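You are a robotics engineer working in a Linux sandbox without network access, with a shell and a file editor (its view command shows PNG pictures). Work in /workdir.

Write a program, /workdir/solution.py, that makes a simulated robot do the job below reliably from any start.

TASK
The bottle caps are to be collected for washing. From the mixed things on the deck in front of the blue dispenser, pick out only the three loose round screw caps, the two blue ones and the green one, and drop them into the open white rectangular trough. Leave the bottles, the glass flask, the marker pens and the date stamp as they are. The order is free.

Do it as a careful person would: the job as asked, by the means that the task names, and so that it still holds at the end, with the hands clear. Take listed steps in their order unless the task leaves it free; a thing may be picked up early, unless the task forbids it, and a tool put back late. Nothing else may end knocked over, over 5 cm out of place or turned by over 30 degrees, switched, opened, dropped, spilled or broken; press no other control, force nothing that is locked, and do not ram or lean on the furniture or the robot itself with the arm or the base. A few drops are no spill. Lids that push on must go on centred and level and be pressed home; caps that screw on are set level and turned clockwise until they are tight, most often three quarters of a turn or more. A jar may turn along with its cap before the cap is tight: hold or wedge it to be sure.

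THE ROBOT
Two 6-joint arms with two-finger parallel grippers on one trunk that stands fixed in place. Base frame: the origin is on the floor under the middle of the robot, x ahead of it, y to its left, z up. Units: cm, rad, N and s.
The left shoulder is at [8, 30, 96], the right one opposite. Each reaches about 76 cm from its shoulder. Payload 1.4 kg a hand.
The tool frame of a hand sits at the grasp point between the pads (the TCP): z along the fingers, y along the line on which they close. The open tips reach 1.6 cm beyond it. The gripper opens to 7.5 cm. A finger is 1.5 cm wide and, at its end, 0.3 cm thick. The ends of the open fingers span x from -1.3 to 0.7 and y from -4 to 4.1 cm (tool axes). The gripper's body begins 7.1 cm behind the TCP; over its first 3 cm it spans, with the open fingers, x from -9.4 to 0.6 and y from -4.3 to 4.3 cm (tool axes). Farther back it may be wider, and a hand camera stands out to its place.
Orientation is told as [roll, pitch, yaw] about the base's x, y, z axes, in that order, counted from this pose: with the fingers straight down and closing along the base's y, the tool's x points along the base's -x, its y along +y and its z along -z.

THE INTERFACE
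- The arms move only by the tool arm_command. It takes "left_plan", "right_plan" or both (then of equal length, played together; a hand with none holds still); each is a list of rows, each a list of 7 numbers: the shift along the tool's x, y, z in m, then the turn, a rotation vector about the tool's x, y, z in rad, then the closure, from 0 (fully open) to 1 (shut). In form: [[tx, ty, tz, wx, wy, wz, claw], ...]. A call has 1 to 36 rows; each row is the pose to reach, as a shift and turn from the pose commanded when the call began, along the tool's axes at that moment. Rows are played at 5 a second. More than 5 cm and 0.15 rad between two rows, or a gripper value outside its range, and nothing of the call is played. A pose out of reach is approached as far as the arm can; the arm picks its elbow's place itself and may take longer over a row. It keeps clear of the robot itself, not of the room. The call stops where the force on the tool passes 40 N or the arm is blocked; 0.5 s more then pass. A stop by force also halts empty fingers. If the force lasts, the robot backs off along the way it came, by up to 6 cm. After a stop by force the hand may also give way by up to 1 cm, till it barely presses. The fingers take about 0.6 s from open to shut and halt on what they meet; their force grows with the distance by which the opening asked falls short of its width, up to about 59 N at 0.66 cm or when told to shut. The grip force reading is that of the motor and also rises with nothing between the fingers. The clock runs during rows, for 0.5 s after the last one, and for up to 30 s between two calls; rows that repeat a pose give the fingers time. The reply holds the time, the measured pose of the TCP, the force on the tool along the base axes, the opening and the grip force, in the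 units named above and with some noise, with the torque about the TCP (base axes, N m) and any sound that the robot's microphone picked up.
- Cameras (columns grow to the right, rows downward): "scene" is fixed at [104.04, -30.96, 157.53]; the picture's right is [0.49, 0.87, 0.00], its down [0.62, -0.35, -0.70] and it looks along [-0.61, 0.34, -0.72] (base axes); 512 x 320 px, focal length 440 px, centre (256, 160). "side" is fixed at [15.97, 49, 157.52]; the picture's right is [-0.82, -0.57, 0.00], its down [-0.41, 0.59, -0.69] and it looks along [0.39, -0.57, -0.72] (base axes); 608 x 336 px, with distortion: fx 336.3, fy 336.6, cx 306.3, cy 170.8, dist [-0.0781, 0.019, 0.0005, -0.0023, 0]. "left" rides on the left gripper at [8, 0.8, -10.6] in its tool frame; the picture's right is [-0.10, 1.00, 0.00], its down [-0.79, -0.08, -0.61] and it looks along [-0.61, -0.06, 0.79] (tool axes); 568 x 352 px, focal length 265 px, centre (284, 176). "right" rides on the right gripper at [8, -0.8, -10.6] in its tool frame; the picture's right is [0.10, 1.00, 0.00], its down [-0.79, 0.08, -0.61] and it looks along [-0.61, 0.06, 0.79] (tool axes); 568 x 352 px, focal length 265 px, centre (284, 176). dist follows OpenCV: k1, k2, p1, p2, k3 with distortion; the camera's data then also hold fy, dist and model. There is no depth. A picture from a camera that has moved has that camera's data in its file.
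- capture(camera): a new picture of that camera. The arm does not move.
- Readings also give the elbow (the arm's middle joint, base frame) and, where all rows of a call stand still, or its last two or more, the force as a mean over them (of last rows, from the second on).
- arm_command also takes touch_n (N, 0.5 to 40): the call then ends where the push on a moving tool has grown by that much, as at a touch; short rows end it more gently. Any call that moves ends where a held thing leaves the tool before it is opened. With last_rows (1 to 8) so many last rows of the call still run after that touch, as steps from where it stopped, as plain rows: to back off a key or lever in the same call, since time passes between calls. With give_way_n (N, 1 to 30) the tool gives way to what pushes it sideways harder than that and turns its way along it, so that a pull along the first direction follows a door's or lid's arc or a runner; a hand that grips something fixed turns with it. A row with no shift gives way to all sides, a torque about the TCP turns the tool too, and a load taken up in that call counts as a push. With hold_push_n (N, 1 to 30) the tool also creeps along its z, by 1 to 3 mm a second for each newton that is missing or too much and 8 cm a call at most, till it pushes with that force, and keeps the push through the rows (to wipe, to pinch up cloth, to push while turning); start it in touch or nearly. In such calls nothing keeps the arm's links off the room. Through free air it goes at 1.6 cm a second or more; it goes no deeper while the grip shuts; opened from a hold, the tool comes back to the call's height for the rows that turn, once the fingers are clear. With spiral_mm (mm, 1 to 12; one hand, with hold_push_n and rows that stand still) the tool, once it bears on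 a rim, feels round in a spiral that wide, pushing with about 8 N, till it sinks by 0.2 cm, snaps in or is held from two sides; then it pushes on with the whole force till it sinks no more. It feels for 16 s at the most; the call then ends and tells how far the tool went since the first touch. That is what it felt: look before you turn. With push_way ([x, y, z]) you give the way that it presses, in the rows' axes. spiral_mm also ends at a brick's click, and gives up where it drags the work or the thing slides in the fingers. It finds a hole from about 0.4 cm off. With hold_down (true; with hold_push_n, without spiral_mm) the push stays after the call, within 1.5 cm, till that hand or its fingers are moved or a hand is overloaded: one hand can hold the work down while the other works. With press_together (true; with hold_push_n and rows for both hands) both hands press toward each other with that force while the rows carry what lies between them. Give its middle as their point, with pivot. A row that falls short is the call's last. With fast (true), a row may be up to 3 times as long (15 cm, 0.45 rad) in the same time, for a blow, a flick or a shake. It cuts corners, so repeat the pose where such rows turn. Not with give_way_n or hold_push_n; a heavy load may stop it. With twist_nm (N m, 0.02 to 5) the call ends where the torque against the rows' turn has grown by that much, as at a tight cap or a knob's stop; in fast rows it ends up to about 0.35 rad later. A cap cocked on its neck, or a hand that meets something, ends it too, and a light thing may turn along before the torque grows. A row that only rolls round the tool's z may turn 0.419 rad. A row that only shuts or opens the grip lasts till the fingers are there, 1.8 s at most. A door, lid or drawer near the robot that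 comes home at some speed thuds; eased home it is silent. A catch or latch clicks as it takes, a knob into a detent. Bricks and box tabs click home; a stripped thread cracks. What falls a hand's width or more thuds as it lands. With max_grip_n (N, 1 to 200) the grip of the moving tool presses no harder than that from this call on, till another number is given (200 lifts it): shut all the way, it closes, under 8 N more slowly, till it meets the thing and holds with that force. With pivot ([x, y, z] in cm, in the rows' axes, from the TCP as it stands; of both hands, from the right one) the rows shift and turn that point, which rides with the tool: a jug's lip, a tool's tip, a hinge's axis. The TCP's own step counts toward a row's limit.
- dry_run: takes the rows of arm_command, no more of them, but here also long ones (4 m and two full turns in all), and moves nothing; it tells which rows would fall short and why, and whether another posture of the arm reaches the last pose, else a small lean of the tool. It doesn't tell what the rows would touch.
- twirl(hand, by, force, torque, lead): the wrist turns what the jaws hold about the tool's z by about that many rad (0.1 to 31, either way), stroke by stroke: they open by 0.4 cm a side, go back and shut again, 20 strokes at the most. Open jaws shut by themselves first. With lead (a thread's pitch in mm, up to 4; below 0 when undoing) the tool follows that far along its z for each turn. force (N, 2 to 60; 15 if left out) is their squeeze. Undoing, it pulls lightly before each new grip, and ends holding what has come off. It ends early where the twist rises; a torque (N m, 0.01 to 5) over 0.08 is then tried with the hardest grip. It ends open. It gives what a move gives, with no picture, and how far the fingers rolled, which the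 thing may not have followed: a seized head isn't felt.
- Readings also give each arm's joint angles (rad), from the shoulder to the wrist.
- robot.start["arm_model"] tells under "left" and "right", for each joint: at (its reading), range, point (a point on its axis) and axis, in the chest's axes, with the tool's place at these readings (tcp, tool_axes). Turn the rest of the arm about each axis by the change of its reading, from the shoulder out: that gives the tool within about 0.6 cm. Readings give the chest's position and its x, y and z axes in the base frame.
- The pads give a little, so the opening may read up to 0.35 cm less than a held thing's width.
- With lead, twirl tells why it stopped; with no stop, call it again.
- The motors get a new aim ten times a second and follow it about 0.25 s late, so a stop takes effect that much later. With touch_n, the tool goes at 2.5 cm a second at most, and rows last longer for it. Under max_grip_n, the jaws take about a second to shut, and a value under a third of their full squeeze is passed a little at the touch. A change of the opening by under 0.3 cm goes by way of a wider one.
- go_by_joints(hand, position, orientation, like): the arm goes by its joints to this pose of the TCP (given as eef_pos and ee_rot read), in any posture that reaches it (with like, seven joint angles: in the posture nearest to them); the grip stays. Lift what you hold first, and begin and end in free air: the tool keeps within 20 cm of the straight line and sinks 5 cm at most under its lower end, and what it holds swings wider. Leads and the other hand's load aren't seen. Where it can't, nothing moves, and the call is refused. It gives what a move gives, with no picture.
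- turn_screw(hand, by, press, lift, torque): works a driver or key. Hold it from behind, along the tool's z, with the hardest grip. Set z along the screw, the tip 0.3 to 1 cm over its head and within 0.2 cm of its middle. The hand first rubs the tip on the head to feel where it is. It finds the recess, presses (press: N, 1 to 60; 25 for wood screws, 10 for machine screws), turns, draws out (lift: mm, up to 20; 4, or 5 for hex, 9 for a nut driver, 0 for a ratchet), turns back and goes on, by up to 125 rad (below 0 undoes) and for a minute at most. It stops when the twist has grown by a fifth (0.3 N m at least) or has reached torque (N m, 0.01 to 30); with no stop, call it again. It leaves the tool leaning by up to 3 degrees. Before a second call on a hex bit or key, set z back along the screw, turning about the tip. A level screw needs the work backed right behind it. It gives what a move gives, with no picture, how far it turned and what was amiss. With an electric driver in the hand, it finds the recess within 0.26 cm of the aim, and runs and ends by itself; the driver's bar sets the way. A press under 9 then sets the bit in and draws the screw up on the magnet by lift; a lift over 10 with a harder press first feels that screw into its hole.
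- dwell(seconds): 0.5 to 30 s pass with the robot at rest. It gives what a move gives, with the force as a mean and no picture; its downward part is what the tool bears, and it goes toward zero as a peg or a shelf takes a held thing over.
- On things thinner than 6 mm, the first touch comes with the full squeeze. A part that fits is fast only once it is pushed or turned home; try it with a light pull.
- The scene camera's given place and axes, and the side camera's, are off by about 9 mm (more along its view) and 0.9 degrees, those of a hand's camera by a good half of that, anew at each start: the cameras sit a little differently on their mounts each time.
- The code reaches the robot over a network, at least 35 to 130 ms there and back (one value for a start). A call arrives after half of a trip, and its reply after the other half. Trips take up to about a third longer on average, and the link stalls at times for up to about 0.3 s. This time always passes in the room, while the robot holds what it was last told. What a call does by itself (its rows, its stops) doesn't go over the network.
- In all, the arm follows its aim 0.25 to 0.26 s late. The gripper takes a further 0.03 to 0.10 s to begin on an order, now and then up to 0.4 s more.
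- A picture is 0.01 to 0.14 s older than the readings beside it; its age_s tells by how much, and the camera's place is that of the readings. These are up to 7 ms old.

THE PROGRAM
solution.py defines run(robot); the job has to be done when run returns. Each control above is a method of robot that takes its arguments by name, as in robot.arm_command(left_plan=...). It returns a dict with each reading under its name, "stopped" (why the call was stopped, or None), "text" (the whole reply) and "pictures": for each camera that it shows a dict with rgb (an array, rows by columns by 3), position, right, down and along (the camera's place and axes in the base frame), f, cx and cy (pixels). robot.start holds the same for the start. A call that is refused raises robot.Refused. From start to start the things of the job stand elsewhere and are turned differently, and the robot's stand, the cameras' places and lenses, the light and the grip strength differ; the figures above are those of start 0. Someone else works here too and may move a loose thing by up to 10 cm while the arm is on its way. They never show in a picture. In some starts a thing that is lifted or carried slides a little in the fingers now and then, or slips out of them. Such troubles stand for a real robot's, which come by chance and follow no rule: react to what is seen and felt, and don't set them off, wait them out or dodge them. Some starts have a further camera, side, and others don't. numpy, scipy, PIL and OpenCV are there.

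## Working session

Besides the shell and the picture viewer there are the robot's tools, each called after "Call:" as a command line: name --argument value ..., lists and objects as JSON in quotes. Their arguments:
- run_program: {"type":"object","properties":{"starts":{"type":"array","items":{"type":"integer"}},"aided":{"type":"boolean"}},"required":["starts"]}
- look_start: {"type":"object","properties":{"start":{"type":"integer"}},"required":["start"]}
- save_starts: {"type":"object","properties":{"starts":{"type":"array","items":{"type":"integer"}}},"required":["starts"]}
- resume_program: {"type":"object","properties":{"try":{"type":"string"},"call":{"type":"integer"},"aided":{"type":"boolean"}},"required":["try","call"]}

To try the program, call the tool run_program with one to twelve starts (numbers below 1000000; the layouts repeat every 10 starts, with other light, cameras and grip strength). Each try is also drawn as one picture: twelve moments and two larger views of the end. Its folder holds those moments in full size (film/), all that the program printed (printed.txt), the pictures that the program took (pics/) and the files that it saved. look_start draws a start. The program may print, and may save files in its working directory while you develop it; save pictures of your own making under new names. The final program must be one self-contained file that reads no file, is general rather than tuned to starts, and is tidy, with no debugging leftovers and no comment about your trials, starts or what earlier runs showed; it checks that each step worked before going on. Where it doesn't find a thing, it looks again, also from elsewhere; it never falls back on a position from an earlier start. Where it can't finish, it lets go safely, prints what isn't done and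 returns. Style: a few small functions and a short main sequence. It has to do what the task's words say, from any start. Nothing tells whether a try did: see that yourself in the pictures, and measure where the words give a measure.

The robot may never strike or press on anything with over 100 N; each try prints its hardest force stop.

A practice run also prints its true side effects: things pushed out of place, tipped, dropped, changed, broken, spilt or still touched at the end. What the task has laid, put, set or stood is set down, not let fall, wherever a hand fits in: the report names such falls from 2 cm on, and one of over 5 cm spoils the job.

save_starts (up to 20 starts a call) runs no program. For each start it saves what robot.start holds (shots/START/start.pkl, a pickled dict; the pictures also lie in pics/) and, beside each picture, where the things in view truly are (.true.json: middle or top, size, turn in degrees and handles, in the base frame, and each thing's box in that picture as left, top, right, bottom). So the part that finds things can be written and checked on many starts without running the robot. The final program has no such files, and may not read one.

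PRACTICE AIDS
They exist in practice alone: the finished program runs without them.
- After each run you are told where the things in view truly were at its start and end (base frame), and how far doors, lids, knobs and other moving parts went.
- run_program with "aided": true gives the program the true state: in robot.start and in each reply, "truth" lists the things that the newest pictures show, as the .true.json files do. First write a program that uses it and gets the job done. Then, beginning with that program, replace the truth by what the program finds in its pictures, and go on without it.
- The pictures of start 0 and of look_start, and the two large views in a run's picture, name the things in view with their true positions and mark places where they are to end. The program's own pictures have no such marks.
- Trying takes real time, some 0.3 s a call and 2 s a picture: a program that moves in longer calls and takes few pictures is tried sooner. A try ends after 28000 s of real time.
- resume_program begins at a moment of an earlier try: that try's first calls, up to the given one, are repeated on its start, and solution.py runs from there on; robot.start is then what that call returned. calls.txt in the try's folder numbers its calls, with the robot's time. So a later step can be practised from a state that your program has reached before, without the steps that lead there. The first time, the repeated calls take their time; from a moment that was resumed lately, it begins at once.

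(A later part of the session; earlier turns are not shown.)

Call:
run_program --starts '[10,11,12,13,14,15,17,18,19,26]' --aided true

```text
start 10: the program ran to its end; ended at 186 s after 115 calls; force stops 0; side effects: none; picture: runs/014_start10/film.png
truly, at the start (base frame, cm): wide blue screw cap middle [63.0, 11.0, 87.0], turned 0.0 degrees; white reagent trough middle [66.7, -4.6, 88.0], turned -101.0 degrees; narrow blue screw cap middle [57.0, 1.0, 87.0], turned 0.0 degrees; sterile water bottle cap middle [68.0, -18.0, 86.8], turned 0.0 degrees; blue marker pen middle [57.0, -34.8, 86.9], turned 10.0 degrees; blue marker cap middle [57.9, -39.9, 86.9], turned 10.0 degrees; blue bottle middle [67.0, 25.4, 94.6], turned -99.0 degrees; black marker cap middle [75.2, -16.6, 86.9], turned 20.0 degrees; black marker pen middle [77.0, -21.5, 86.9], turned 20.0 degrees; tall glass flask middle [82.8, 27.7, 98.5], turned 0.0 degrees
truly, at the end (base frame, cm): wide blue screw cap middle [66.3, -1.2, 87.4], turned -7.0 degrees; white reagent trough middle [66.8, -4.3, 88.0], turned -101.0 degrees; narrow blue screw cap middle [64.9, -7.6, 87.4], turned -10.0 degrees; sterile water bottle cap middle [69.1, -6.0, 88.3], turned 82.0 degrees; blue marker pen middle [57.0, -34.8, 86.9], turned 10.0 degrees; blue marker cap middle [57.9, -39.9, 86.9], turned 10.0 degrees; blue bottle middle [67.0, 25.4, 94.6], turned -99.0 degrees; black marker cap middle [75.2, -16.6, 86.9], turned 20.0 degrees
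truly, parts that move: dispenser plate carrier slides from 0 (shut) to 148 (open) mm: 0 at the start, 0 to 0 on the way, 0 at the end; blue pump cover turns from 0 (shut) to 95 (open) degrees: -0 at the start, -0 to -0 on the way, -0 at the end
All three caps lie in the trough.
RESULT ok W[-2.95 -1.08 87.4 ]/0 N[ 3.6  -1.24 87.4 ]/0 G[ 1.23  2.58 88.3 ]/90

start 11: the program ran to its end; ended at 189 s after 112 calls; force stops 0; side effects: none; picture: runs/014_start11/film.png
truly, at the start (base frame, cm): wide blue screw cap middle [63.0, 11.0, 87.0], turned 0.0 degrees; white reagent trough middle [69.2, -6.5, 88.0], turned -162.0 degrees; narrow blue screw cap middle [57.0, 1.0, 87.0], turned 0.0 degrees; sterile water bottle cap middle [68.0, -18.0, 86.8], turned 0.0 degrees; blue marker pen middle [57.0, -34.8, 86.9], turned 10.0 degrees; blue marker cap middle [57.9, -39.9, 86.9], turned 10.0 degrees; blue bottle middle [71.4, 22.1, 94.6], turned 168.0 degrees; small blue-capped bottle middle [75.0, 42.6, 90.6], turned 127.0 degrees; black marker cap middle [75.2, -16.6, 86.9], turned 20.0 degrees; black marker pen middle [77.0, -21.5, 86.9], turned 20.0 degrees; tall glass flask middle [82.8, 27.7, 98.5], turned 0.0 degrees
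truly, at the end (base frame, cm): wide blue screw cap middle [67.5, -7.5, 87.4], turned -9.0 degrees; white reagent trough middle [69.2, -6.5, 88.0], turned -162.0 degrees; narrow blue screw cap middle [72.7, -6.9, 87.4], turned -12.0 degrees; sterile water bottle cap middle [70.1, -3.0, 88.3], turned 19.0 degrees; blue marker pen middle [57.0, -34.8, 86.9], turned 10.0 degrees; blue marker cap middle [57.9, -39.9, 86.9], turned 10.0 degrees; blue bottle middle [71.4, 22.1, 94.6], turned 168.0 degrees; small blue-capped bottle middle [75.0, 42.6, 90.6], turned 127.0 degrees; black marker cap middle [75.2, -16.6, 86.9], turned 20.0 degrees
truly, parts that move: dispenser plate carrier slides from 0 (shut) to 148 (open) mm: 0 at the start, 0 to 0 on the way, 0 at the end; blue pump cover turns from 0 (shut) to 95 (open) degrees: -0 at the start, -0 to -0 on the way, -0 at the end
All three caps lie in the trough.
RESULT ok W[ 1.93  0.43 87.4 ]/0 N[-3.21  1.46 87.4 ]/0 G[-1.94 -3.05 88.3 ]/90

start 12: the program ran to its end; ended at 193 s after 109 calls; force stops 0; side effects: none; picture: runs/014_start12/film.png
truly, at the start (base frame, cm): wide blue screw cap middle [63.0, 11.0, 87.0], turned 0.0 degrees; white reagent trough middle [69.2, -4.2, 88.0], turned 108.0 degrees; narrow blue screw cap middle [57.0, 1.0, 87.0], turned 0.0 degrees; sterile water bottle cap middle [68.0, -18.0, 86.8], turned 0.0 degrees; blue marker pen middle [57.0, -34.8, 86.9], turned 10.0 degrees; blue marker cap middle [57.9, -39.9, 86.9], turned 10.0 degrees; blue bottle middle [63.6, 28.1, 94.6], turned -33.0 degrees; small blue-capped bottle middle [74.8, 39.6, 90.6], turned 53.0 degrees; black marker cap middle [75.2, -16.6, 86.9], turned 20.0 degrees; black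 marker pen middle [77.0, -21.5, 86.9], turned 20.0 degrees; tall glass flask middle [82.8, 27.7, 98.5], turned 0.0 degrees
truly, at the end (base frame, cm): wide blue screw cap middle [67.7, -1.4, 87.4], turned 10.0 degrees; white reagent trough middle [69.2, -4.2, 88.0], turned 109.0 degrees; narrow blue screw cap middle [68.8, -8.1, 87.4], turned -10.0 degrees; sterile water bottle cap middle [70.4, -5.2, 88.2], turned 4.0 degrees; blue marker pen middle [57.0, -34.8, 86.9], turned 10.0 degrees; blue marker cap middle [57.9, -39.9, 86.9], turned 10.0 degrees; blue bottle middle [63.6, 28.1, 94.6], turned -33.0 degrees; small blue-capped bottle middle [74.8, 39.6, 90.6], turned 53.0 degrees; black marker cap middle [75.2, -16.6, 86.9], turned 20.0 degrees
truly, parts that move: dispenser plate carrier slides from 0 (shut) to 148 (open) mm: 0 at the start, 0 to 0 on the way, 0 at the end; blue pump cover turns from 0 (shut) to 95 (open) degrees: -0 at the start, -0 to -0 on the way, -0 at the end
All three caps lie in the trough.
RESULT ok W[ 3.14  0.51 87.4 ]/0 N[-3.56  1.65 87.4 ]/0 G[-1.34 -0.81 88.2 ]/39

start 13: the program ran to its end; ended at 778 s after 419 calls; force stops 0; side effects: none; picture: runs/014_start13/film.png
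truly, at the start (base frame, cm): wide blue screw cap middle [68.0, 16.0, 87.0], turned 0.0 degrees; white reagent trough middle [73.2, 0.6, 88.0], turned -156.0 degrees; narrow blue screw cap middle [62.0, 6.0, 87.0], turned 0.0 degrees; sterile water bottle cap middle [73.0, -13.0, 86.8], turned 0.0 degrees; blue marker pen middle [62.0, -29.8, 86.9], turned 10.0 degrees; blue marker cap middle [62.9, -34.9, 86.9], turned 10.0 degrees; blue bottle middle [71.1, 24.4, 94.6], turned 176.0 degrees; black marker pen middle [82.0, -16.5, 86.9], turned 20.0 degrees; black marker cap middle [80.2, -11.6, 86.9], turned 20.0 degrees
truly, at the end (base frame, cm): wide blue screw cap middle [71.1, -0.7, 87.4], turned -52.0 degrees; white reagent trough middle [73.2, 0.6, 88.0], turned -156.0 degrees; narrow blue screw cap middle [75.6, 2.2, 87.4], turned 7.0 degrees; sterile water bottle cap middle [73.0, -13.0, 86.8], turned 0.0 degrees; blue marker pen middle [62.0, -29.8, 86.9], turned 10.0 degrees; blue marker cap middle [62.9, -34.9, 86.9], turned 10.0 degrees; blue bottle middle [71.1, 24.4, 94.6], turned 176.0 degrees
truly, parts that move: dispenser plate carrier slides from 0 (shut) to 148 (open) mm: 0 at the start, 0 to 0 on the way, 0 at the end; blue pump cover turns from 0 (shut) to 95 (open) degrees: -0 at the start, -0 to -0 on the way, -0 at the end
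Trying again: the fingers did not come round the wide blue cap
Not done. Not in the trough: green cap
RESULT FAIL W[ 2.45  0.33 87.4 ]/0 N[-2.84 -0.49 87.4 ]/0 G[ 5.71 12.34 86.8 ]/0

start 14: the program ran to its end; ended at 252 s after 146 calls; force stops 0; side effects: none; picture: runs/014_start14/film.png
truly, at the start (base frame, cm): wide blue screw cap middle [68.0, 6.0, 87.0], turned 0.0 degrees; white reagent trough middle [71.8, -11.1, 88.0], turned 81.0 degrees; narrow blue screw cap middle [62.0, -4.0, 87.0], turned 0.0 degrees; sterile water bottle cap middle [73.0, -23.0, 86.8], turned 0.0 degrees; blue marker pen middle [62.0, -39.8, 86.9], turned 10.0 degrees; blue marker cap middle [62.9, -44.9, 86.9], turned 10.0 degrees; blue bottle middle [71.1, 18.4, 94.6], turned 94.0 degrees; black marker cap middle [80.2, -21.6, 86.9], turned 20.0 degrees; black marker pen middle [82.0, -26.5, 86.9], turned 20.0 degrees
truly, at the end (base frame, cm): wide blue screw cap middle [70.1, -14.2, 87.4], turned -25.0 degrees; white reagent trough middle [71.8, -11.1, 88.0], turned 81.0 degrees; narrow blue screw cap middle [71.4, -7.9, 87.4], turned -9.0 degrees; sterile water bottle cap middle [72.8, -12.2, 88.3], turned 11.0 degrees; blue marker pen middle [62.0, -39.8, 86.9], turned 10.0 degrees; blue marker cap middle [62.9, -44.9, 86.9], turned 10.0 degrees; blue bottle middle [71.1, 18.4, 94.6], turned 94.0 degrees
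truly, parts that move: dispenser plate carrier slides from 0 (shut) to 148 (open) mm: 0 at the start, 0 to 0 on the way, 0 at the end; blue pump cover turns from 0 (shut) to 95 (open) degrees: -0 at the start, -0 to -0 on the way, -0 at the end
All three caps lie in the trough.
RESULT ok W[-3.33  1.19 87.4 ]/0 N[ 3.1  0.9 87.4]/0 G[-0.93 -1.16 88.3 ]/43

start 15: the program ran to its end; ended at 233 s after 133 calls; force stops 0; side effects: none; picture: runs/014_start15/film.png
truly, at the start (base frame, cm): wide blue screw cap middle [63.0, 16.0, 87.0], turned 0.0 degrees; white reagent trough middle [68.4, 3.2, 88.0], turned 0.0 degrees; narrow blue screw cap middle [57.0, 6.0, 87.0], turned 0.0 degrees; sterile water bottle cap middle [68.0, -13.0, 86.8], turned 0.0 degrees; blue marker pen middle [57.0, -29.8, 86.9], turned 10.0 degrees; blue marker cap middle [57.9, -34.9, 86.9], turned 10.0 degrees; blue bottle middle [70.0, 25.1, 94.6], turned 36.0 degrees; small blue-capped bottle middle [72.8, 46.2, 90.6], turned -12.0 degrees; black marker pen middle [77.0, -16.5, 86.9], turned 20.0 degrees; black marker cap middle [75.2, -11.6, 86.9], turned 20.0 degrees; tall glass flask middle [82.8, 32.7, 98.5], turned 0.0 degrees; clear microplate middle [78.5, -45.0, 101.7], turned 0.0 degrees
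truly, at the end (base frame, cm): wide blue screw cap middle [70.5, 3.2, 87.4], turned -135.0 degrees; white reagent trough middle [67.9, 3.4, 88.0], turned 1.0 degrees; narrow blue screw cap middle [64.3, 4.8, 87.4], turned 3.0 degrees; sterile water bottle cap middle [66.9, 2.8, 89.2], turned 17.0 degrees; blue marker pen middle [57.0, -29.8, 86.9], turned 10.0 degrees; blue marker cap middle [57.9, -34.9, 86.9], turned 10.0 degrees; blue bottle middle [70.0, 25.1, 94.6], turned 36.0 degrees; small blue-capped bottle middle [72.8, 46.2, 90.6], turned -12.0 degrees
truly, parts that move: dispenser plate carrier slides from 0 (shut) to 148 (open) mm: 0 at the start, 0 to 0 on the way, 0 at the end; blue pump cover turns from 0 (shut) to 95 (open) degrees: -0 at the start, -0 to -0 on the way, -0 at the end
Trying again: the wide blue cap is not where it was
All three caps lie in the trough.
RESULT ok W[ 2.6  -0.25 87.4 ]/180 N[-3.58  1.46 87.4 ]/0 G[-1.01 -0.58 89.2 ]/0

start 17: the program ran to its end; ended at 247 s after 140 calls; force stops 0; side effects: none; picture: runs/014_start17/film.png
truly, at the start (base frame, cm): wide blue screw cap middle [68.0, 6.0, 87.0], turned 0.0 degrees; white reagent trough middle [74.0, -6.8, 88.0], turned -150.0 degrees; narrow blue screw cap middle [62.0, -4.0, 87.0], turned 0.0 degrees; sterile water bottle cap middle [73.0, -23.0, 86.8], turned 0.0 degrees; blue marker pen middle [62.0, -39.8, 86.9], turned 10.0 degrees; blue marker cap middle [62.9, -44.9, 86.9], turned 10.0 degrees; blue bottle middle [75.2, 23.6, 94.6], turned 155.0 degrees; small blue-capped bottle middle [80.9, 34.6, 90.6], turned 127.0 degrees; black marker cap middle [80.2, -21.6, 86.9], turned 20.0 degrees; black marker pen middle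 [82.0, -26.5, 86.9], turned 20.0 degrees
truly, at the end (base frame, cm): wide blue screw cap middle [70.5, -8.2, 87.4], turned -20.0 degrees; white reagent trough middle [74.0, -6.8, 88.0], turned -150.0 degrees; narrow blue screw cap middle [74.6, -5.2, 87.4], turned -5.0 degrees; sterile water bottle cap middle [78.6, -6.6, 88.3], turned 34.0 degrees; blue marker pen middle [62.0, -39.8, 86.9], turned 10.0 degrees; blue marker cap middle [62.9, -44.9, 86.9], turned 10.0 degrees; blue bottle middle [75.2, 23.6, 94.6], turned 155.0 degrees
truly, parts that move: dispenser plate carrier slides from 0 (shut) to 148 (open) mm: 0 at the start, 0 to 0 on the way, 0 at the end; blue pump cover turns from 0 (shut) to 95 (open) degrees: -0 at the start, -0 to -0 on the way, -0 at the end
All three caps lie in the trough.
RESULT ok W[ 3.73 -0.54 87.4 ]/0 N[-1.32 -1.09 87.4 ]/0 G[-4.08  2.13 88.3 ]/90

start 18: the program ran to its end; ended at 183 s after 105 calls; force stops 0; side effects: none; picture: runs/014_start18/film.png
truly, at the start (base frame, cm): wide blue screw cap middle [63.0, 11.0, 87.0], turned 0.0 degrees; white reagent trough middle [68.3, -4.3, 88.0], turned -75.0 degrees; narrow blue screw cap middle [57.0, 1.0, 87.0], turned 0.0 degrees; sterile water bottle cap middle [68.0, -18.0, 86.8], turned 0.0 degrees; blue marker pen middle [57.0, -34.8, 86.9], turned 10.0 degrees; blue marker cap middle [57.9, -39.9, 86.9], turned 10.0 degrees; blue bottle middle [70.4, 22.4, 94.6], turned 89.0 degrees; black marker cap middle [75.2, -16.6, 86.9], turned 20.0 degrees; black marker pen middle [77.0, -21.5, 86.9], turned 20.0 degrees; tall glass flask middle [82.8, 27.7, 98.5], turned 0.0 degrees
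truly, at the end (base frame, cm): wide blue screw cap middle [66.3, -1.6, 87.4], turned -9.0 degrees; white reagent trough middle [68.3, -4.3, 88.0], turned -75.0 degrees; narrow blue screw cap middle [67.9, -8.1, 87.4], turned -7.0 degrees; sterile water bottle cap middle [69.7, -5.2, 88.2], turned 19.0 degrees; blue marker pen middle [57.0, -34.8, 86.9], turned 10.0 degrees; blue marker cap middle [57.9, -39.9, 86.9], turned 10.0 degrees; blue bottle middle [70.4, 22.4, 94.6], turned 89.0 degrees; black marker cap middle [75.2, -16.6, 86.9], turned 20.0 degrees
truly, parts that move: dispenser plate carrier slides from 0 (shut) to 148 (open) mm: 0 at the start, 0 to 0 on the way, 0 at the end; blue pump cover turns from 0 (shut) to 95 (open) degrees: -0 at the start, -0 to -0 on the way, -0 at the end
All three caps lie in the trough.
RESULT ok W[-3.13 -1.23 87.4 ]/0 N[ 3.57 -1.37 87.4 ]/0 G[ 1.23  1.12 88.2 ]/39

start 19: the program ran to its end; ended at 180 s after 105 calls; force stops 0; side effects: none; picture: runs/014_start19/film.png
truly, at the start (base frame, cm): wide blue screw cap middle [63.0, 6.0, 87.0], turned 0.0 degrees; white reagent trough middle [68.7, -6.0, 88.0], turned 34.0 degrees; narrow blue screw cap middle [57.0, -4.0, 87.0], turned 0.0 degrees; sterile water bottle cap middle [68.0, -23.0, 86.8], turned 0.0 degrees; blue marker pen middle [57.0, -39.8, 86.9], turned 10.0 degrees; blue marker cap middle [57.9, -44.9, 86.9], turned 10.0 degrees; blue bottle middle [64.4, 17.1, 94.6], turned 123.0 degrees; black marker cap middle [75.2, -21.6, 86.9], turned 20.0 degrees; black marker pen middle [77.0, -26.5, 86.9], turned 20.0 degrees; tall glass flask middle [82.8, 22.7, 98.5], turned 0.0 degrees; date stamp middle [81.0, -14.0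, 90.2], turned 0.0 degrees
truly, at the end (base frame, cm): wide blue screw cap middle [66.8, -7.9, 87.4], turned -13.0 degrees; white reagent trough middle [68.7, -6.0, 88.0], turned 34.0 degrees; narrow blue screw cap middle [68.7, -3.9, 87.4], turned -2.0 degrees; sterile water bottle cap middle [73.1, -5.6, 88.3], turned 70.0 degrees; blue marker pen middle [57.0, -39.8, 86.9], turned 10.0 degrees; blue marker cap middle [57.9, -44.9, 86.9], turned 10.0 degrees; blue bottle middle [64.4, 17.1, 94.6], turned 123.0 degrees; black marker cap middle [75.2, -21.6, 86.9], turned 20.0 degrees; black marker pen middle [77.0, -26.5, 86.9], turned 20.0 degrees
truly, parts that move: dispenser plate carrier slides from 0 (shut) to 148 (open) mm: 0 at the start, 0 to 0 on the way, 0 at the end; blue pump cover turns from 0 (shut) to 95 (open) degrees: -0 at the start, -0 to -0 on the way, -0 at the end
All three caps lie in the trough.
RESULT ok W[-2.64 -0.51 87.4 ]/0 N[ 1.17  1.74 87.4 ]/0 G[ 3.87 -2.13 88.3 ]/90

start 26: the program ran to its end; ended at 261 s after 143 calls; force stops 0; side effects: none; picture: runs/014_start26/film.png
truly, at the start (base frame, cm): wide blue screw cap middle [68.0, 11.0, 87.0], turned 0.0 degrees; white reagent trough middle [73.2, -4.1, 88.0], turned -119.0 degrees; narrow blue screw cap middle [62.0, 1.0, 87.0], turned 0.0 degrees; sterile water bottle cap middle [73.0, -18.0, 86.8], turned 0.0 degrees; blue marker pen middle [62.0, -34.8, 86.9], turned 10.0 degrees; blue marker cap middle [62.9, -39.9, 86.9], turned 10.0 degrees; blue bottle middle [74.1, 28.7, 94.6], turned 82.0 degrees; black marker cap middle [80.2, -16.6, 86.9], turned 20.0 degrees; black marker pen middle [82.0, -21.5, 86.9], turned 20.0 degrees
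truly, at the end (base frame, cm): wide blue screw cap middle [73.6, -6.2, 88.6], turned 68.0 degrees; white reagent trough middle [72.9, -3.9, 88.0], turned -117.0 degrees; narrow blue screw cap middle [75.6, -1.9, 88.5], turned 41.0 degrees; sterile water bottle cap middle [69.6, -6.3, 87.2], turned 11.0 degrees; blue marker pen middle [62.0, -34.8, 86.9], turned 10.0 degrees; blue marker cap middle [62.9, -39.9, 86.9], turned 10.0 degrees; blue bottle middle [74.1, 28.7, 94.6], turned 82.0 degrees
truly, parts that move: dispenser plate carrier slides from 0 (shut) to 148 (open) mm: 0 at the start, 0 to 0 on the way, 0 at the end; blue pump cover turns from 0 (shut) to 95 (open) degrees: -0 at the start, -0 to -0 on the way, -0 at the end
All three caps lie in the trough.
RESULT ok W[ 1.73  1.67 88.6 ]/89 N[-3.01  1.5  88.5 ]/90 G[ 3.64 -1.85 87.2 ]/0
```

```bash
cd /workdir; cut -c1-260 runs/014_start13/dev.txt | grep -v "MOVED.*screw\|MOVED.*bottle cap" | head -75
```

```text
  10.6 survey  offs {'scene': array([0., 0., 0.])} areas [0. 0.] bottle [72.14 26.7  94.65] sight [('blue', array([62.91,  8.15]), 1.97), ('blue', array([69.06, 18.41]), 2.17), ('green', array([ 73.98, -10.9 ]), 1.68)]
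         TRUE trough [73.2, 0.6, 88.0] -156.0 W[ -1.51 -16.18  87.  ]/0 N[ 8.04 -9.49 87.  ]/0 G[ 5.71 12.34 86.8 ]/0
  10.6 choose (wide blue cap@[69.06 18.41 87.  ], left) | caps (wide blue cap@[69.06 18.41 87.  ], narrow blue cap@[62.91  8.15 87.  ], green cap@[ 73.98 -10.9   86.85]) grasp (3.18, 0.86, 0.70, 0.86) drops (3.06, 3.69)
  23.4 sight_cap  err [ 0.91 -0.55  0.18] tipmiss [ 8.42  1.87 -7.73] lean 46 swing 40 mount None n0 drift 0.04
  27.0 sight_cap  err [ 1.05 -0.1   0.29] tipmiss [ 4.65  3.02 -4.72] lean 50 swing 40 mount None n0 drift 0.03
  29.8 sight_cap  err [1.01 0.3  0.45] tipmiss [ 1.94  1.28 -2.28] lean 50 swing 40 mount None n0 drift 0.03
  32.3 sight_cap  err [0.63 0.29 0.61] tipmiss [-0.59  0.17  0.45] lean 50 swing 40 mount None n0 drift 0.06
  34.2 sight_cap  err [0.58 0.28 0.7 ] tipmiss [-0.49  0.09  0.68] lean 50 swing 40 mount None n0 drift 0.04
  36.2 sight_cap  err [0.41 0.21 0.71] tipmiss [ 0.15 -0.26  0.64] lean 50 swing 40 mount None n0 drift 0.04
  37.9 sight_cap  err [0.9  0.12 0.52] tipmiss [ 0.61 -0.17 -1.33] lean 50 swing 40 mount None n0 drift 0.05
  39.9 sight_cap  err [0.77 0.1  0.57] tipmiss [-0.07 -0.   -0.26] lean 50 swing 40 mount None n0 drift 0.07
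  41.8 sight_cap  err [0.59 0.08 0.65] tipmiss [-0.2  -0.06  0.64] lean 50 swing 40 mount None n0 drift 0.08
  41.8 pick_up SETBACK the fingers did not come round the wide blue cap
  52.6 survey  offs {'scene': array([0., 0., 0.])} areas [0. 0.] bottle [72.16 26.72 94.65] sight [('blue', array([62.91,  8.14]), 1.98), ('blue', array([69.06, 18.42]), 2.17), ('green', array([ 73.98, -10.91]), 1.68)]
         TRUE trough [73.2, 0.6, 88.0] -156.0 W[ -1.51 -16.18  87.  ]/0 N[ 8.04 -9.49 87.  ]/0 G[ 5.71 12.34 86.8 ]/0
  52.6 choose (wide blue cap@[69.06 18.42 87.  ], left) | caps (wide blue cap@[69.06 18.42 87.  ], narrow blue cap@[62.91  8.14 87.  ], green cap@[ 73.98 -10.91  86.85]) grasp (3.02, 0.93, 0.70, 0.88) drops (3.38, 3.32)
  65.5 sight_cap  err [ 1.09 -0.51  0.04] tipmiss [ 8.92  4.31 -7.82] lean 46 swing 40 mount None n0 drift 0.03
  69.5 sight_cap  err [1.07 0.12 0.27] tipmiss [ 4.78  3.41 -4.4 ] lean 51 swing 40 mount None n0 drift 0.04
  72.5 sight_cap  err [0.91 0.3  0.46] tipmiss [ 1.37  1.28 -2.27] lean 51 swing 40 mount None n0 drift 0.03
  75.0 sight_cap  err [0.62 0.3  0.59] tipmiss [-0.17 -0.04  0.19] lean 51 swing 40 mount None n0 drift 0.04
  82.3 pick_up ([0.14 0.   0.97], 0.89) w 4.45 shift [-0.43 -2.12  0.59]
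  87.7 refit_trough  0.62 prior err [ 0.09  0.32 -0.44] fit err [-0.02 -0.18 -0.08] tilt 6
  92.9 refit_trough  0.75 prior err [ 0.27  0.25 -0.55] fit err [ 0.22 -0.21 -0.13] tilt 4
 105.0 release goal [-3.2  1.1] 92.0 r 71.2 miss [-0.09 -0.07 -0.03] lean 61 true local [ 3.21 -0.66 91.7 ] tilt 8 err [ 0.16 -0.29 -0.3 ] w 4.45
 116.6 inhand [1.02,-0.11,0.73]/0/4.45 [0.93,0.1,0.93]/0/4.45 [0.91,0.18,1.01]/2/4.45 [1.35,0.14,1.18]/6/4.45 [1.36,0.14,1.18]/4/4.45 [1.6,0.15,1.14]/8/4.45 [1.56,0.07,1.17]/8/4.45 [1.59,0.06,1.14]/9/4.45 [1.48,0.05,1.21]/8/4.45 [1.49,0.15,1.16]/9/4.45 [1.43,0
 116.6 survey  offs {'scene': array([0., 0., 0.]), 'side': array([2.91, 1.16, 0.  ])} areas [17.    0.   22.25  0.  ] bottle [72.22 26.06 94.65] sight [('blue', array([62.93,  8.17]), 1.95), ('green', array([ 73.99, -10.91]), 1.68)]
         TRUE trough [73.2, 0.6, 88.0] -156.0 W[ 2.45  0.33 87.4 ]/0 N[ 8.04 -9.49 87.  ]/0 G[ 5.71 12.34 86.8 ]/0
 116.6 choose (narrow blue cap@[62.93  8.17 87.  ], left) | caps (narrow blue cap@[62.93  8.17 87.  ], green cap@[ 73.99 -10.91  86.85]) grasp (0.61, 2.25, 0.00, 0.80) drops (4.69, 11.42)
 126.7 sight_cap  err [ 0.37 -0.91  0.37] tipmiss [ 9.67 -4.57 -7.03] lean 46 swing 0 mount [0.5  0.19 0.12] n1 drift 0.02
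 131.4 sight_cap  err [ 0.35 -0.58  0.36] tipmiss [ 3.93 -1.73 -4.95] lean 46 swing 0 mount [0.48 0.19 0.13] n2 drift 0.05
 134.0 sight_cap  err [ 0.33 -0.49  0.36] tipmiss [ 2.17 -0.82 -2.24] lean 46 swing 0 mount [0.48 0.19 0.12] n3 drift 0.03
 136.5 sight_cap  err [ 0.28 -0.25  0.36] tipmiss [-0.26  0.41 -0.24] lean 46 swing -0 mount [0.47 0.18 0.1 ] n4 drift 0.04
 138.3 sight_cap  err [ 0.36 -0.09  0.4 ] tipmiss [-0.13  0.37  0.16] lean 46 swing 0 mount [0.48 0.19 0.07] n5 drift 0.04
 145.5 pick_up ([0.29 0.   0.88], 0.80) w 4.05 shift [-0.56 -2.26  0.4 ]
 148.5 refit_trough  0.67 prior err [-0.    0.   -0.06] fit err [-0.05  0.02  0.08] tilt 1
 154.9 refit_trough  0.77 prior err [-0.12  0.07 -0.27] fit err [ 0.16  0.02 -0.09] tilt 10
 154.9 put_down SETBACK a pose was out of reach
 154.9 plan_rest [61.  4. 87.] 
 173.0 release goal [-11.22   7.04] 87.2 r 61.3 miss [-0.01 -0.01  0.06] lean 46 true local [11.4  -6.61 87.5 ] tilt 0 err [ 0.07 -0.01  0.3 ] w 4.05
 184.4 inhand [0.79,-0.11,0.89]/0/4.05 [0.9,-0.15,0.88]/2/4.05 [0.81,-0.1,,0.87]/1/4.05 [0.95,0.08,0.82]/1/4.05 [1.19,0.1,0.72]/10/4.05 [0.87,0.21,0.84]/2/4.05 [0.8,0.25,0.84]/1/4.05 [0.9,0.2,0.96]/2/4.05 [0.82,0.17,0.83]/0/4.05 [0.85,0.13,0.87]/0/4.05 [0.79,0
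 184.4 survey  offs {'scene': array([0., 0., 0.]), 'side': array([2.91, 1.16, 0.  ])} areas [17.25  0.   22.5   0.  ] bottle [72.24 26.06 94.65] sight [('blue', array([61.03,  4.16]), 1.97), ('green', array([ 73.95, -10.92]), 1.69)]
         TRUE trough [73.2, 0.6, 88.0] -156.0 W[ 2.45  0.33 87.4 ]/0 N[11.4  -6.61 87.  ]/0 G[ 5.71 12.34 86.8 ]/0
 184.4 choose (narrow blue cap@[61.03  4.16 87.  ], left) | caps (narrow blue cap@[61.03  4.16 87.  ], green cap@[ 73.95 -10.92  86.85]) grasp (0.61, 2.25, 0.00, 0.80) drops (4.45, 11.42)
 195.7 sight_cap  err [ 0.46 -1.01  0.32] tipmiss [ 9.29 -5.87 -7.18] lean 46 swing 0 mount [0.47 0.19 0.1 ] n6 drift 0.03
 200.6 sight_cap  err [ 0.38 -0.71  0.34] tipmiss [ 3.9  -2.01 -4.87] lean 46 swing 0 mount [0.47 0.19 0.07] n7 drift 0.02
 203.2 sight_cap  err [ 0.39 -0.55  0.35] tipmiss [ 2.09 -0.78 -2.19] lean 46 swing 0 mount [0.47 0.19 0.07] n7 drift 0.02
 205.5 sight_cap  err [ 0.52 -0.31  0.38] tipmiss [-0.04  0.5  -0.17] lean 46 swing -0 mount [0.47 0.18 0.07] n8 drift 0.03
 212.8 pick_up ([0.52 0.   1.11], 0.80) w 4.05 shift [-0.42 -2.47  0.38]
 216.1 refit_trough  0.72 prior err [-0.27 -0.41 -0.11] fit err [-0.58  0.28  0.17] tilt 3
 218.6 refit_trough  0.81 prior err [-0.22 -0.47 -0.32] fit err [-0.13 -0.08 -0.14] tilt 12
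 218.6 put_down SETBACK a pose was out of reach
 218.6 plan_rest [60. -1. 87.] 
 233.2 release goal [-14.36   2.74] 87.2 r 63.0 miss [-0.1   0.   -0.03] lean 46 true local [14.27 -2.85 87.3 ] tilt 1 err [-0.03  0.39  0.1 ] w 4.05
 244.5 inhand [1.24,0.02,0.91]/0/4.05 [1.28,-0.18,0.92]/2/4.05 [1.25,-0.07,0.9,]/1/4.05 [1.41,-0.27,0.83]/3/4.05 [1.49,-0.31,0.87]/12/4.05 [1.38,0.22,0.89]/1/4.05 [1.35,0.24,0.94]/1/4.05 [1.31,0.27,0.91]/1/4.05 [1.29,0.15,0.95]/1/4.05
 244.5 survey  offs {'scene': array([0., 0., 0.]), 'side': array([2.91, 1.16, 0.  ])} areas [17.    0.   22.75  0.  ] bottle [72.21 26.07 94.65] sight [('blue', array([59.59, -0.31]), 1.96), ('green', array([ 73.98, -10.91]), 1.68)]
         TRUE trough [73.2, 0.6, 88.0] -156.0 W[ 2.45  0.33 87.4 ]/0 N[14.47 -3.16 87.  ]/0 G[ 5.71 12.34 86.8 ]/0
 244.5 choose (narrow blue cap@[59.59 -0.31 87.  ], left) | caps (narrow blue cap@[59.59 -0.31 87.  ], green cap@[ 73.98 -10.91  86.85]) grasp (0.62, 2.25, 0.00, 0.80) drops (4.45, 12.23)
 255.2 sight_cap  err [ 0.46 -1.29  0.24] tipmiss [ 8.79 -6.75 -7.44] lean 46 swing 0 mount [0.47 0.18 0.07] n9 drift 0.02
 260.1 sight_cap  err [ 0.42 -0.88  0.31] tipmiss [ 3.88 -2.15 -4.85] lean 46 swing 0 mount [0.47 0.18 0.09] n10 drift 0.04
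 262.7 sight_cap  err [ 0.48 -0.66  0.34] tipmiss [ 1.97 -0.8  -2.06] lean 46 swing 0 mount [0.47 0.18 0.11] n11 drift 0.04
 265.0 sight_cap  err [ 0.52 -0.22  0.34] tipmiss [-0.15  0.73 -0.34] lean 46 swing 0 mount [0.47 0.18 0.12] n12 drift 0.03
 267.1 sight_cap  err [ 0.66 -0.23  0.42] tipmiss [-0.05  0.57  0.15] lean 46 swing 0 mount [0.47 0.18 0.11] n13 drift 0.04
 269.0 sight_cap  err [ 0.64 -0.18  0.39] tipmiss [-0.06  0.47  0.14] lean 46 swing 0 mount [0.47 0.18 0.09] n14 drift 0.04
 276.3 pick_up ([0.3  0.   0.88], 0.80) w 4.04 shift [-0.26 -2.28  0.39]
 279.7 refit_trough  0.80 prior err [ 0.03 -0.19 -0.03] fit err [-0.2   0.25  0.08] tilt 2
 285.2 refit_trough  0.74 prior err [-0.08 -0.26 -0.32] fit err [-0.15  0.05 -0.08] tilt 10
 285.2 put_down SETBACK a pose was out of reach
 285.2 plan_rest [58.  8. 87.] 
 300.4 release goal [-12.17  11.95] 87.2 r 57.0 miss [-0.04 -0.08 -0.05] lean 46 true local [ 12.39 -11.76  87.4 ] tilt 2 err [0.07 0.29 0.2 ] w 4.04
 311.8 inhand [0.98,-0.12,0.68]/0/4.04 [1.03,0.02,0.71]/3/4.04 [0.99,0.02,0.71]/2/4.04 [1.06,-0.19,0.64]/2/4.04 [1.3,-0.29,0.64]/10/4.04 [0.97,0.15,0.65]/2/4.04 [0.96,0.25,0.7,]/2/4.04 [0.9,0.16,0.63]/2/4.04 [0.92,0.09,0.6,]/2/4.04
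 311.8 survey  offs {'scene': array([0., 0., 0.]), 'side': array([2.91, 1.16, 0.  ])} areas [17.25  0.   22.75  0.  ] bottle [72.22 26.07 94.65] sight [('blue', array([58.18,  8.31]), 1.97), ('green', array([ 73.98, -10.92]), 1.69)]
         TRUE trough [73.2, 0.6, 88.0] -156.0 W[ 2.45  0.33 87.4 ]/0 N[ 12.29 -11.49  87.  ]/0 G[ 5.71 12.34 86.8 ]/0
 311.8 choose (narrow blue cap@[58.18  8.31 87.  ], left) | caps (narrow blue cap@[58.18  8.31 87.  ], green cap@[ 73.98 -10.92  86.85]) grasp (0.57, 2.25, 0.00, 0.80) drops (4.64, 12.42)
 322.1 sight_cap  err [ 0.54 -1.1   0.22] tipmiss [ 9.13 -5.49 -7.72] lean 46 swing 0 mount [0.47 0.18 0.09] n14 drift 0.03
 326.8 sight_cap  err [ 0.46 -0.79  0.25] tipmiss [ 4.64 -2.13 -4.17] lean 46 swing -0 mount [0.48 0.18 0.07] n15 drift 0.04
```

```bash
cd /workdir && for i in 10 11 12 14 15 17 18 19 26; do echo == $i; grep -h "release\|inhand\|SETBACK\|STOPPED\|MOVED white\|MOVED blue\|MOVED black" runs/014_start$i/dev.txt | sed 's/miss \[[^]]*\]//; s/  */ /g' | awk '/inhand/{print $1,$2,$3,$5,$7,$NF; next}{print}' | cut -c1-200; done
```

```text
== 10
 58.8 release goal [3.2 1.1] 92.0 r 68.6 lean 56 true local [-3.26 -1.55 91.5 ] tilt 9 err [-0.43 0.15 -0.5 ] w 4.45
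68.3 inhand [1.51,0.77,1.32]/0/4.45 [1.58,0.67,1.34]/1/4.45 [2.18,1.01,1.07]/1/4.45 [2.45,0.8,0.96]/9/4.45
 117.1 release goal [-3.4 1.3] 92.0 r 63.3 lean 46 true local [ 3.5 -1.25 92.3 ] tilt 1 err [ 0.02 -0.11 0.3 ] w 4.07
128.0 inhand [0.4,0.16,0.58]/0/4.07 [0.4,0.16,0.57]/0/4.07 [0.36,0.16,0.56]/0/4.07 [0.4,0.18,0.59]/1/4.07
 173.9 release goal [-0.51 -1. ] 90.5 r 66.6 lean 48 true local [ 0.57 0.72 90.4 ] tilt 2 err [-0.28 -0. -0.1 ] w 3.68
185.3 inhand [0.47,0.08,0.65]/0/3.68 [0.47,0.15,0.61]/1/3.68 [0.46,-0.02,0.66]/0/3.68 [0.61,0.17,0.62]/2/3.68
== 11
 54.2 release goal [-3.2 1.1] 92.0 r 70.4 lean 58 true local [ 3.58 -1.27 91.9 ] tilt 13 err [-0.42 0.04 -0.1 ] w 4.46
66.0 inhand [0.6,0.2,0.76]/0/4.47 [0.66,0.07,0.75]/0/4.47 [0.75,0.24,0.87]/9/4.47 [0.81,0.22,0.82]/13/4.46
 111.8 release goal [ 3.4 -1.3] 92.0 r 71.3 lean 60 true local [-3.01 1.4 91.5 ] tilt 14 err [-0.34 -0.21 -0.5 ] w 4.06
123.9 inhand [0.88,-0.28,0.57]/0/4.06 [0.96,-0.06,0.56]/0/4.06 [0.86,0.15,0.57]/1/4.06 [0.94,0.08,0.61]/14/4.06
 176.2 release goal [1.54 1. ] 91.5 r 69.6 lean 56 true local [-1.13 -0.89 91. ] tilt 9 err [-0.36 -0.23 -0.5 ] w 3.67
188.4 inhand [1.,,-0.16,0.2,]/0/3.67 [1.01,-0.16,0.25]/2/3.67 [1.01,-0.18,0.29]/0/3.67 [1.07,-0.15,0.32]/9/3.67
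== 12
 60.7 release goal [3.2 1.1] 91.5 r 69.2 lean 54 true local [ 3.34 1.54 91.5 ] tilt 8 err [-0.46 -0. 0. ] w 4.46
72.7 inhand [0.13,-0.23,-0.05]/0/4.49 [0.1,-0.16,-0.1,]/1/4.49 [0.16,-0.12,-0.04]/7/4.49 [0.22,-0.29,-0.19]/8/4.46
 119.4 release goal [-3.4 1.3] 92.0 r 67.1 lean 50 true local [-3.52 1.74 91.1 ] tilt 5 err [-0.31 -0.26 -0.9 ] w 4.06
130.3 inhand [1.,,-0.51,1.07]/0/4.04 [1.09,-0.32,1.1,]/1/4.04 [0.98,-0.03,1.23]/2/4.06 [1.1,-0.05,1.25]/5/4.06
 179.8 release goal [-1.54 -1. ] 90.0 r 69.5 lean 54 true local [-1.3 -0.71 89.5 ] tilt 8 err [-0.35 0.13 -0.5 ] w 3.68
191.7 inhand [0.67,-0.38,0.99]/0/3.68 [0.79,-0.2,,1.05]/1/3.68 [0.69,-0.39,1.06]/1/3.68 [0.86,-0.13,1.1,]/8/3.68
== 14
 51.5 release goal [14.09 17.97] 87.2 r 57.0 lean 48 true local [14.16 17.33 87.5 ] tilt 0 err [ 0.35 -0.3 0.3 ] w 4.49
62.8 inhand [0.27,-0.5,-0.27]/0/4.49 [0.2,-0.51,-0.13]/3/4.49 [0.09,-0.32,-0.11]/1/4.49 [0.01,-0.51,-0.18]/0/4.49
 118.5 release goal [-3.2 1.1] 92.0 r 66.3 lean 49 true local [-3.31 1.1 92.2 ] tilt 3 err [ 0.04 -0.14 0.2 ] w 4.49
129.3 inhand [0.82,-0.48,0.81]/0/4.49 [0.74,-0.44,0.93]/1/4.49 [0.52,-0.07,0.82]/1/4.49 [0.58,-0.07,0.92]/3/4.49
 180.5 release goal [3.4 1.3] 92.0 r 69.2 lean 56 true local [ 3.25 1.22 91.5 ] tilt 8 err [ 0.05 -0.16 -0.5 ] w 4.05
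192.0 inhand [0.65,-0.35,0.87]/0/4.05 [0.59,-0.26,0.9,]/2/4.05 [0.56,-0.06,0.88]/1/4.05 [0.67,-0.42,0.97]/8/4.05
 239.7 release goal [-0.51 -1. ] 90.0 r 69.4 lean 54 true local [-0.61 -0.6 89.3 ] tilt 3 err [-0.4 -0.02 -0.7 ] w 3.68
251.5 inhand [0.72,-0.37,0.9,]/0/3.7 [0.75,-0.33,1.,]/2/3.68 [0.71,-0.39,0.95]/4/3.68 [0.96,-0.16,1.04]/3/3.68
== 15
 34.9 sight_cap SETBACK the wide blue cap is not where it was
 34.9 pick_up SETBACK the wide blue cap is not where it was
 99.2 release goal [-3.2 1.1] 92.0 r 64.5 lean 46 true local [-4.1 1.5 90.9] tilt 9 err [-0.88 0.46 -1.1 ] w 4.46
110.0 inhand [1.12,0.24,1.81]/0/4.52 [1.08,0.08,1.79]/0/4.52 [1.31,0.53,1.84]/0/4.52 [1.83,0.43,1.9,]/9/4.46
 161.7 MOVED white reagent trough [68.4, 3.2, 88.0] [68.0, 3.4, 88.0] 0.0 0.0 0
 163.7 release goal [-3.4 1.3] 91.5 r 64.1 lean 46 true local [-3.48 1.46 93. ] tilt 1 err [-0.08 0.16 1.5 ] w 4.07
173.0 inhand [1.63,0.47,1.78]/0/4.07 [1.62,0.43,1.79]/0/4.07 [1.76,0.18,1.78]/0/4.07 [1.91,0.31,1.69]/1/4.07
 220.0 release goal [-1.03 -0.5 ] 91.0 r 69.4 lean 55 true local [-1.01 -0.58 91. ] tilt 7 err [ 0.02 -0.08 0. ] w 3.67
231.9 inhand [0.34,0.1,0.58]/0/3.68 [0.4,0.26,0.59]/1/3.68 [0.56,0.06,0.83]/1/3.67 [0.55,0.,,0.81]/7/3.67
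== 17
 50.9 release goal [-7.78 19.84] 87.2 r 57.0 lean 47 true local [ 7.24 -19.65 87.6 ] tilt 1 err [ 0.32 -0.19 0.4 ] w 4.43
62.2 inhand [0.93,0.31,1.38]/0/4.48 [0.81,0.23,1.57]/1/4.48 [0.85,0.62,1.57]/1/4.48 [0.71,0.54,1.52]/1/4.43
 112.7 release goal [-3.2 1.1] 92.0 r 68.9 lean 54 true local [ 3.63 -0.71 92.1 ] tilt 4 err [-0.16 -0.67 0.1 ] w 4.48
123.7 inhand [0.12,0.5,0.69]/0/4.51 [0.03,0.62,0.74]/1/4.51 [0.18,0.55,0.47]/2/4.48 [0.26,0.23,0.41]/4/4.48
 173.8 release goal [2.91 1.3 ] 92.0 r 74.9 lean 70 true local [-2.47 -0.88 92.1 ] tilt 25 err [-0.26 -0.52 0.1 ] w 4.07
185.6 inhand [-0.12,0.14,0.57]/0/4.07 [-0.15,0.26,0.62]/0/4.07 [-0.22,0.57,0.53]/6/4.07 [-0.19,0.34,0.39]/25/4.07
 234.7 release goal [ 2.57 -1. ] 92.0 r 75.0 lean 70 true local [-2.19 0.8 91.5 ] tilt 23 err [-0.43 0.03 -0.5 ] w 3.68
246.7 inhand [0.07,0.11,0.37]/0/3.66 [0.34,0.26,0.5,]/0/3.68 [0.31,0.18,0.48]/5/3.68 [0.19,0.5,0.45]/23/3.68
== 18
 57.7 release goal [3.2 1.1] 92.0 r 68.3 lean 53 true local [-3.3 -1.5 91.6] tilt 7 err [-0.41 -0.01 -0.4 ] w 4.48
69.2 inhand [0.94,0.1,1.21]/1/4.48 [0.89,-0.01,1.22]/1/4.48 [1.16,0.3,1.11]/5/4.48 [1.31,0.01,1.19]/7/4.48
 117.8 release goal [-3.4 1.3] 92.0 r 66.0 lean 50 true local [ 3.52 -1.56 91.3 ] tilt 6 err [-0.22 -0.18 -0.7 ] w 4.05
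127.2 inhand [1.42,-0.63,1.58]/0/4.05 [1.39,-0.46,1.59]/0/4.05 [1.41,-0.21,1.49]/1/4.05 [1.98,-0.14,1.49]/6/4.05
 170.8 release goal [-1.03 -1. ] 90.0 r 68.7 lean 53 true local [ 0.83 0.4 89.8 ] tilt 8 err [-0.63 0.03 -0.2 ] w 3.7
182.4 inhand [1.51,-0.01,1.19]/0/3.7 [1.55,-0.02,1.3,]/2/3.7 [1.73,-0.47,1.23]/0/3.7 [2.22,-0.1,,0.99]/8/3.7
== 19
 53.5 release goal [-3.2 -1.1] 92.0 r 64.9 lean 50 true local [-3.08 -0.82 91.9 ] tilt 1 err [-0.11 0.34 -0.1 ] w 4.5
64.2 inhand [0.56,-0.15,0.49]/0/4.5 [0.55,0.04,0.48]/2/4.5 [0.47,0.14,0.38]/4/4.5 [0.49,0.16,0.35]/1/4.5
 110.0 release goal [3.4 1.3] 92.0 r 70.8 lean 58 true local [ 3.14 1.26 91.5 ] tilt 11 err [-0.19 -0.18 -0.5 ] w 4.07
121.3 inhand [0.46,0.11,0.59]/0/4.07 [0.41,0.04,0.62]/1/4.07 [0.42,0.16,0.55]/0/4.07 [0.46,-0.22,0.6,]/11/4.07
 167.9 release goal [ 3.09 -1. ] 91.5 r 70.7 lean 58 true local [ 2.63 -0.57 91.5 ] tilt 12 err [-0.62 0.1 0. ] w 3.67
179.2 inhand [0.67,-0.24,0.32]/0/3.67 [0.71,-0.16,0.32]/1/3.67 [0.76,-0.14,0.41]/0/3.67 [0.7,0.14,0.41]/12/3.67
== 26
 55.5 release goal [3.2 1.1] 92.0 r 74.6 lean 70 true local [-2.91 -1.15 92.1 ] tilt 24 err [-0.19 -0.23 0.1 ] w 4.53
67.9 inhand [0.26,-0.42,0.86]/0/4.54 [0.33,-0.29,0.86]/2/4.54 [0.36,-0.29,0.89]/14/4.53 [0.46,-0.53,0.88]/24/4.53
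 111.5 put_down SETBACK a pose was out of reach
 115.7 MOVED white reagent trough [73.3, -4.1, 88.0] [72.9, -3.9, 88.0] -119.0 -117.0 0
 125.7 release goal [-2.03 14.3 ] 87.2 r 63.0 lean 46 true local [ 1.76 -13.58 87. ] tilt 1 err [ 0.5 -0.8 -0.2] w 4.06
137.2 inhand [1.67,-1.13,1.48]/0/4.07 [1.63,-0.91,1.53]/2/4.07 [2.43,-0.59,1.5,]/8/4.07 [1.68,-1.08,1.52]/1/4.06
 184.7 release goal [3.4 1.3] 91.5 r 74.0 lean 68 true local [-3.39 -1.5 91.1 ] tilt 22 err [-0.19 0.08 -0.4 ] w 4.05
197.4 inhand [0.57,-0.18,0.85]/0/4.05 [0.66,-0.28,0.79]/1/4.05 [0.63,-0.53,0.83]/15/4.05 [0.67,-0.52,0.81]/22/4.05
 248.0 release goal [-3.6 1.5] 91.5 r 69.0 lean 55 true local [ 3.64 -1.85 90.6 ] tilt 1 err [-0.33 0.13 -0.9 ] w 3.69
259.5 inhand [1.81,-0.77,1.17]/0/3.69 [1.58,-0.66,1.4,]/2/3.69 [2.16,-0.96,1.07]/1/3.69 [2.09,-0.65,1.13]/1/3.69
```

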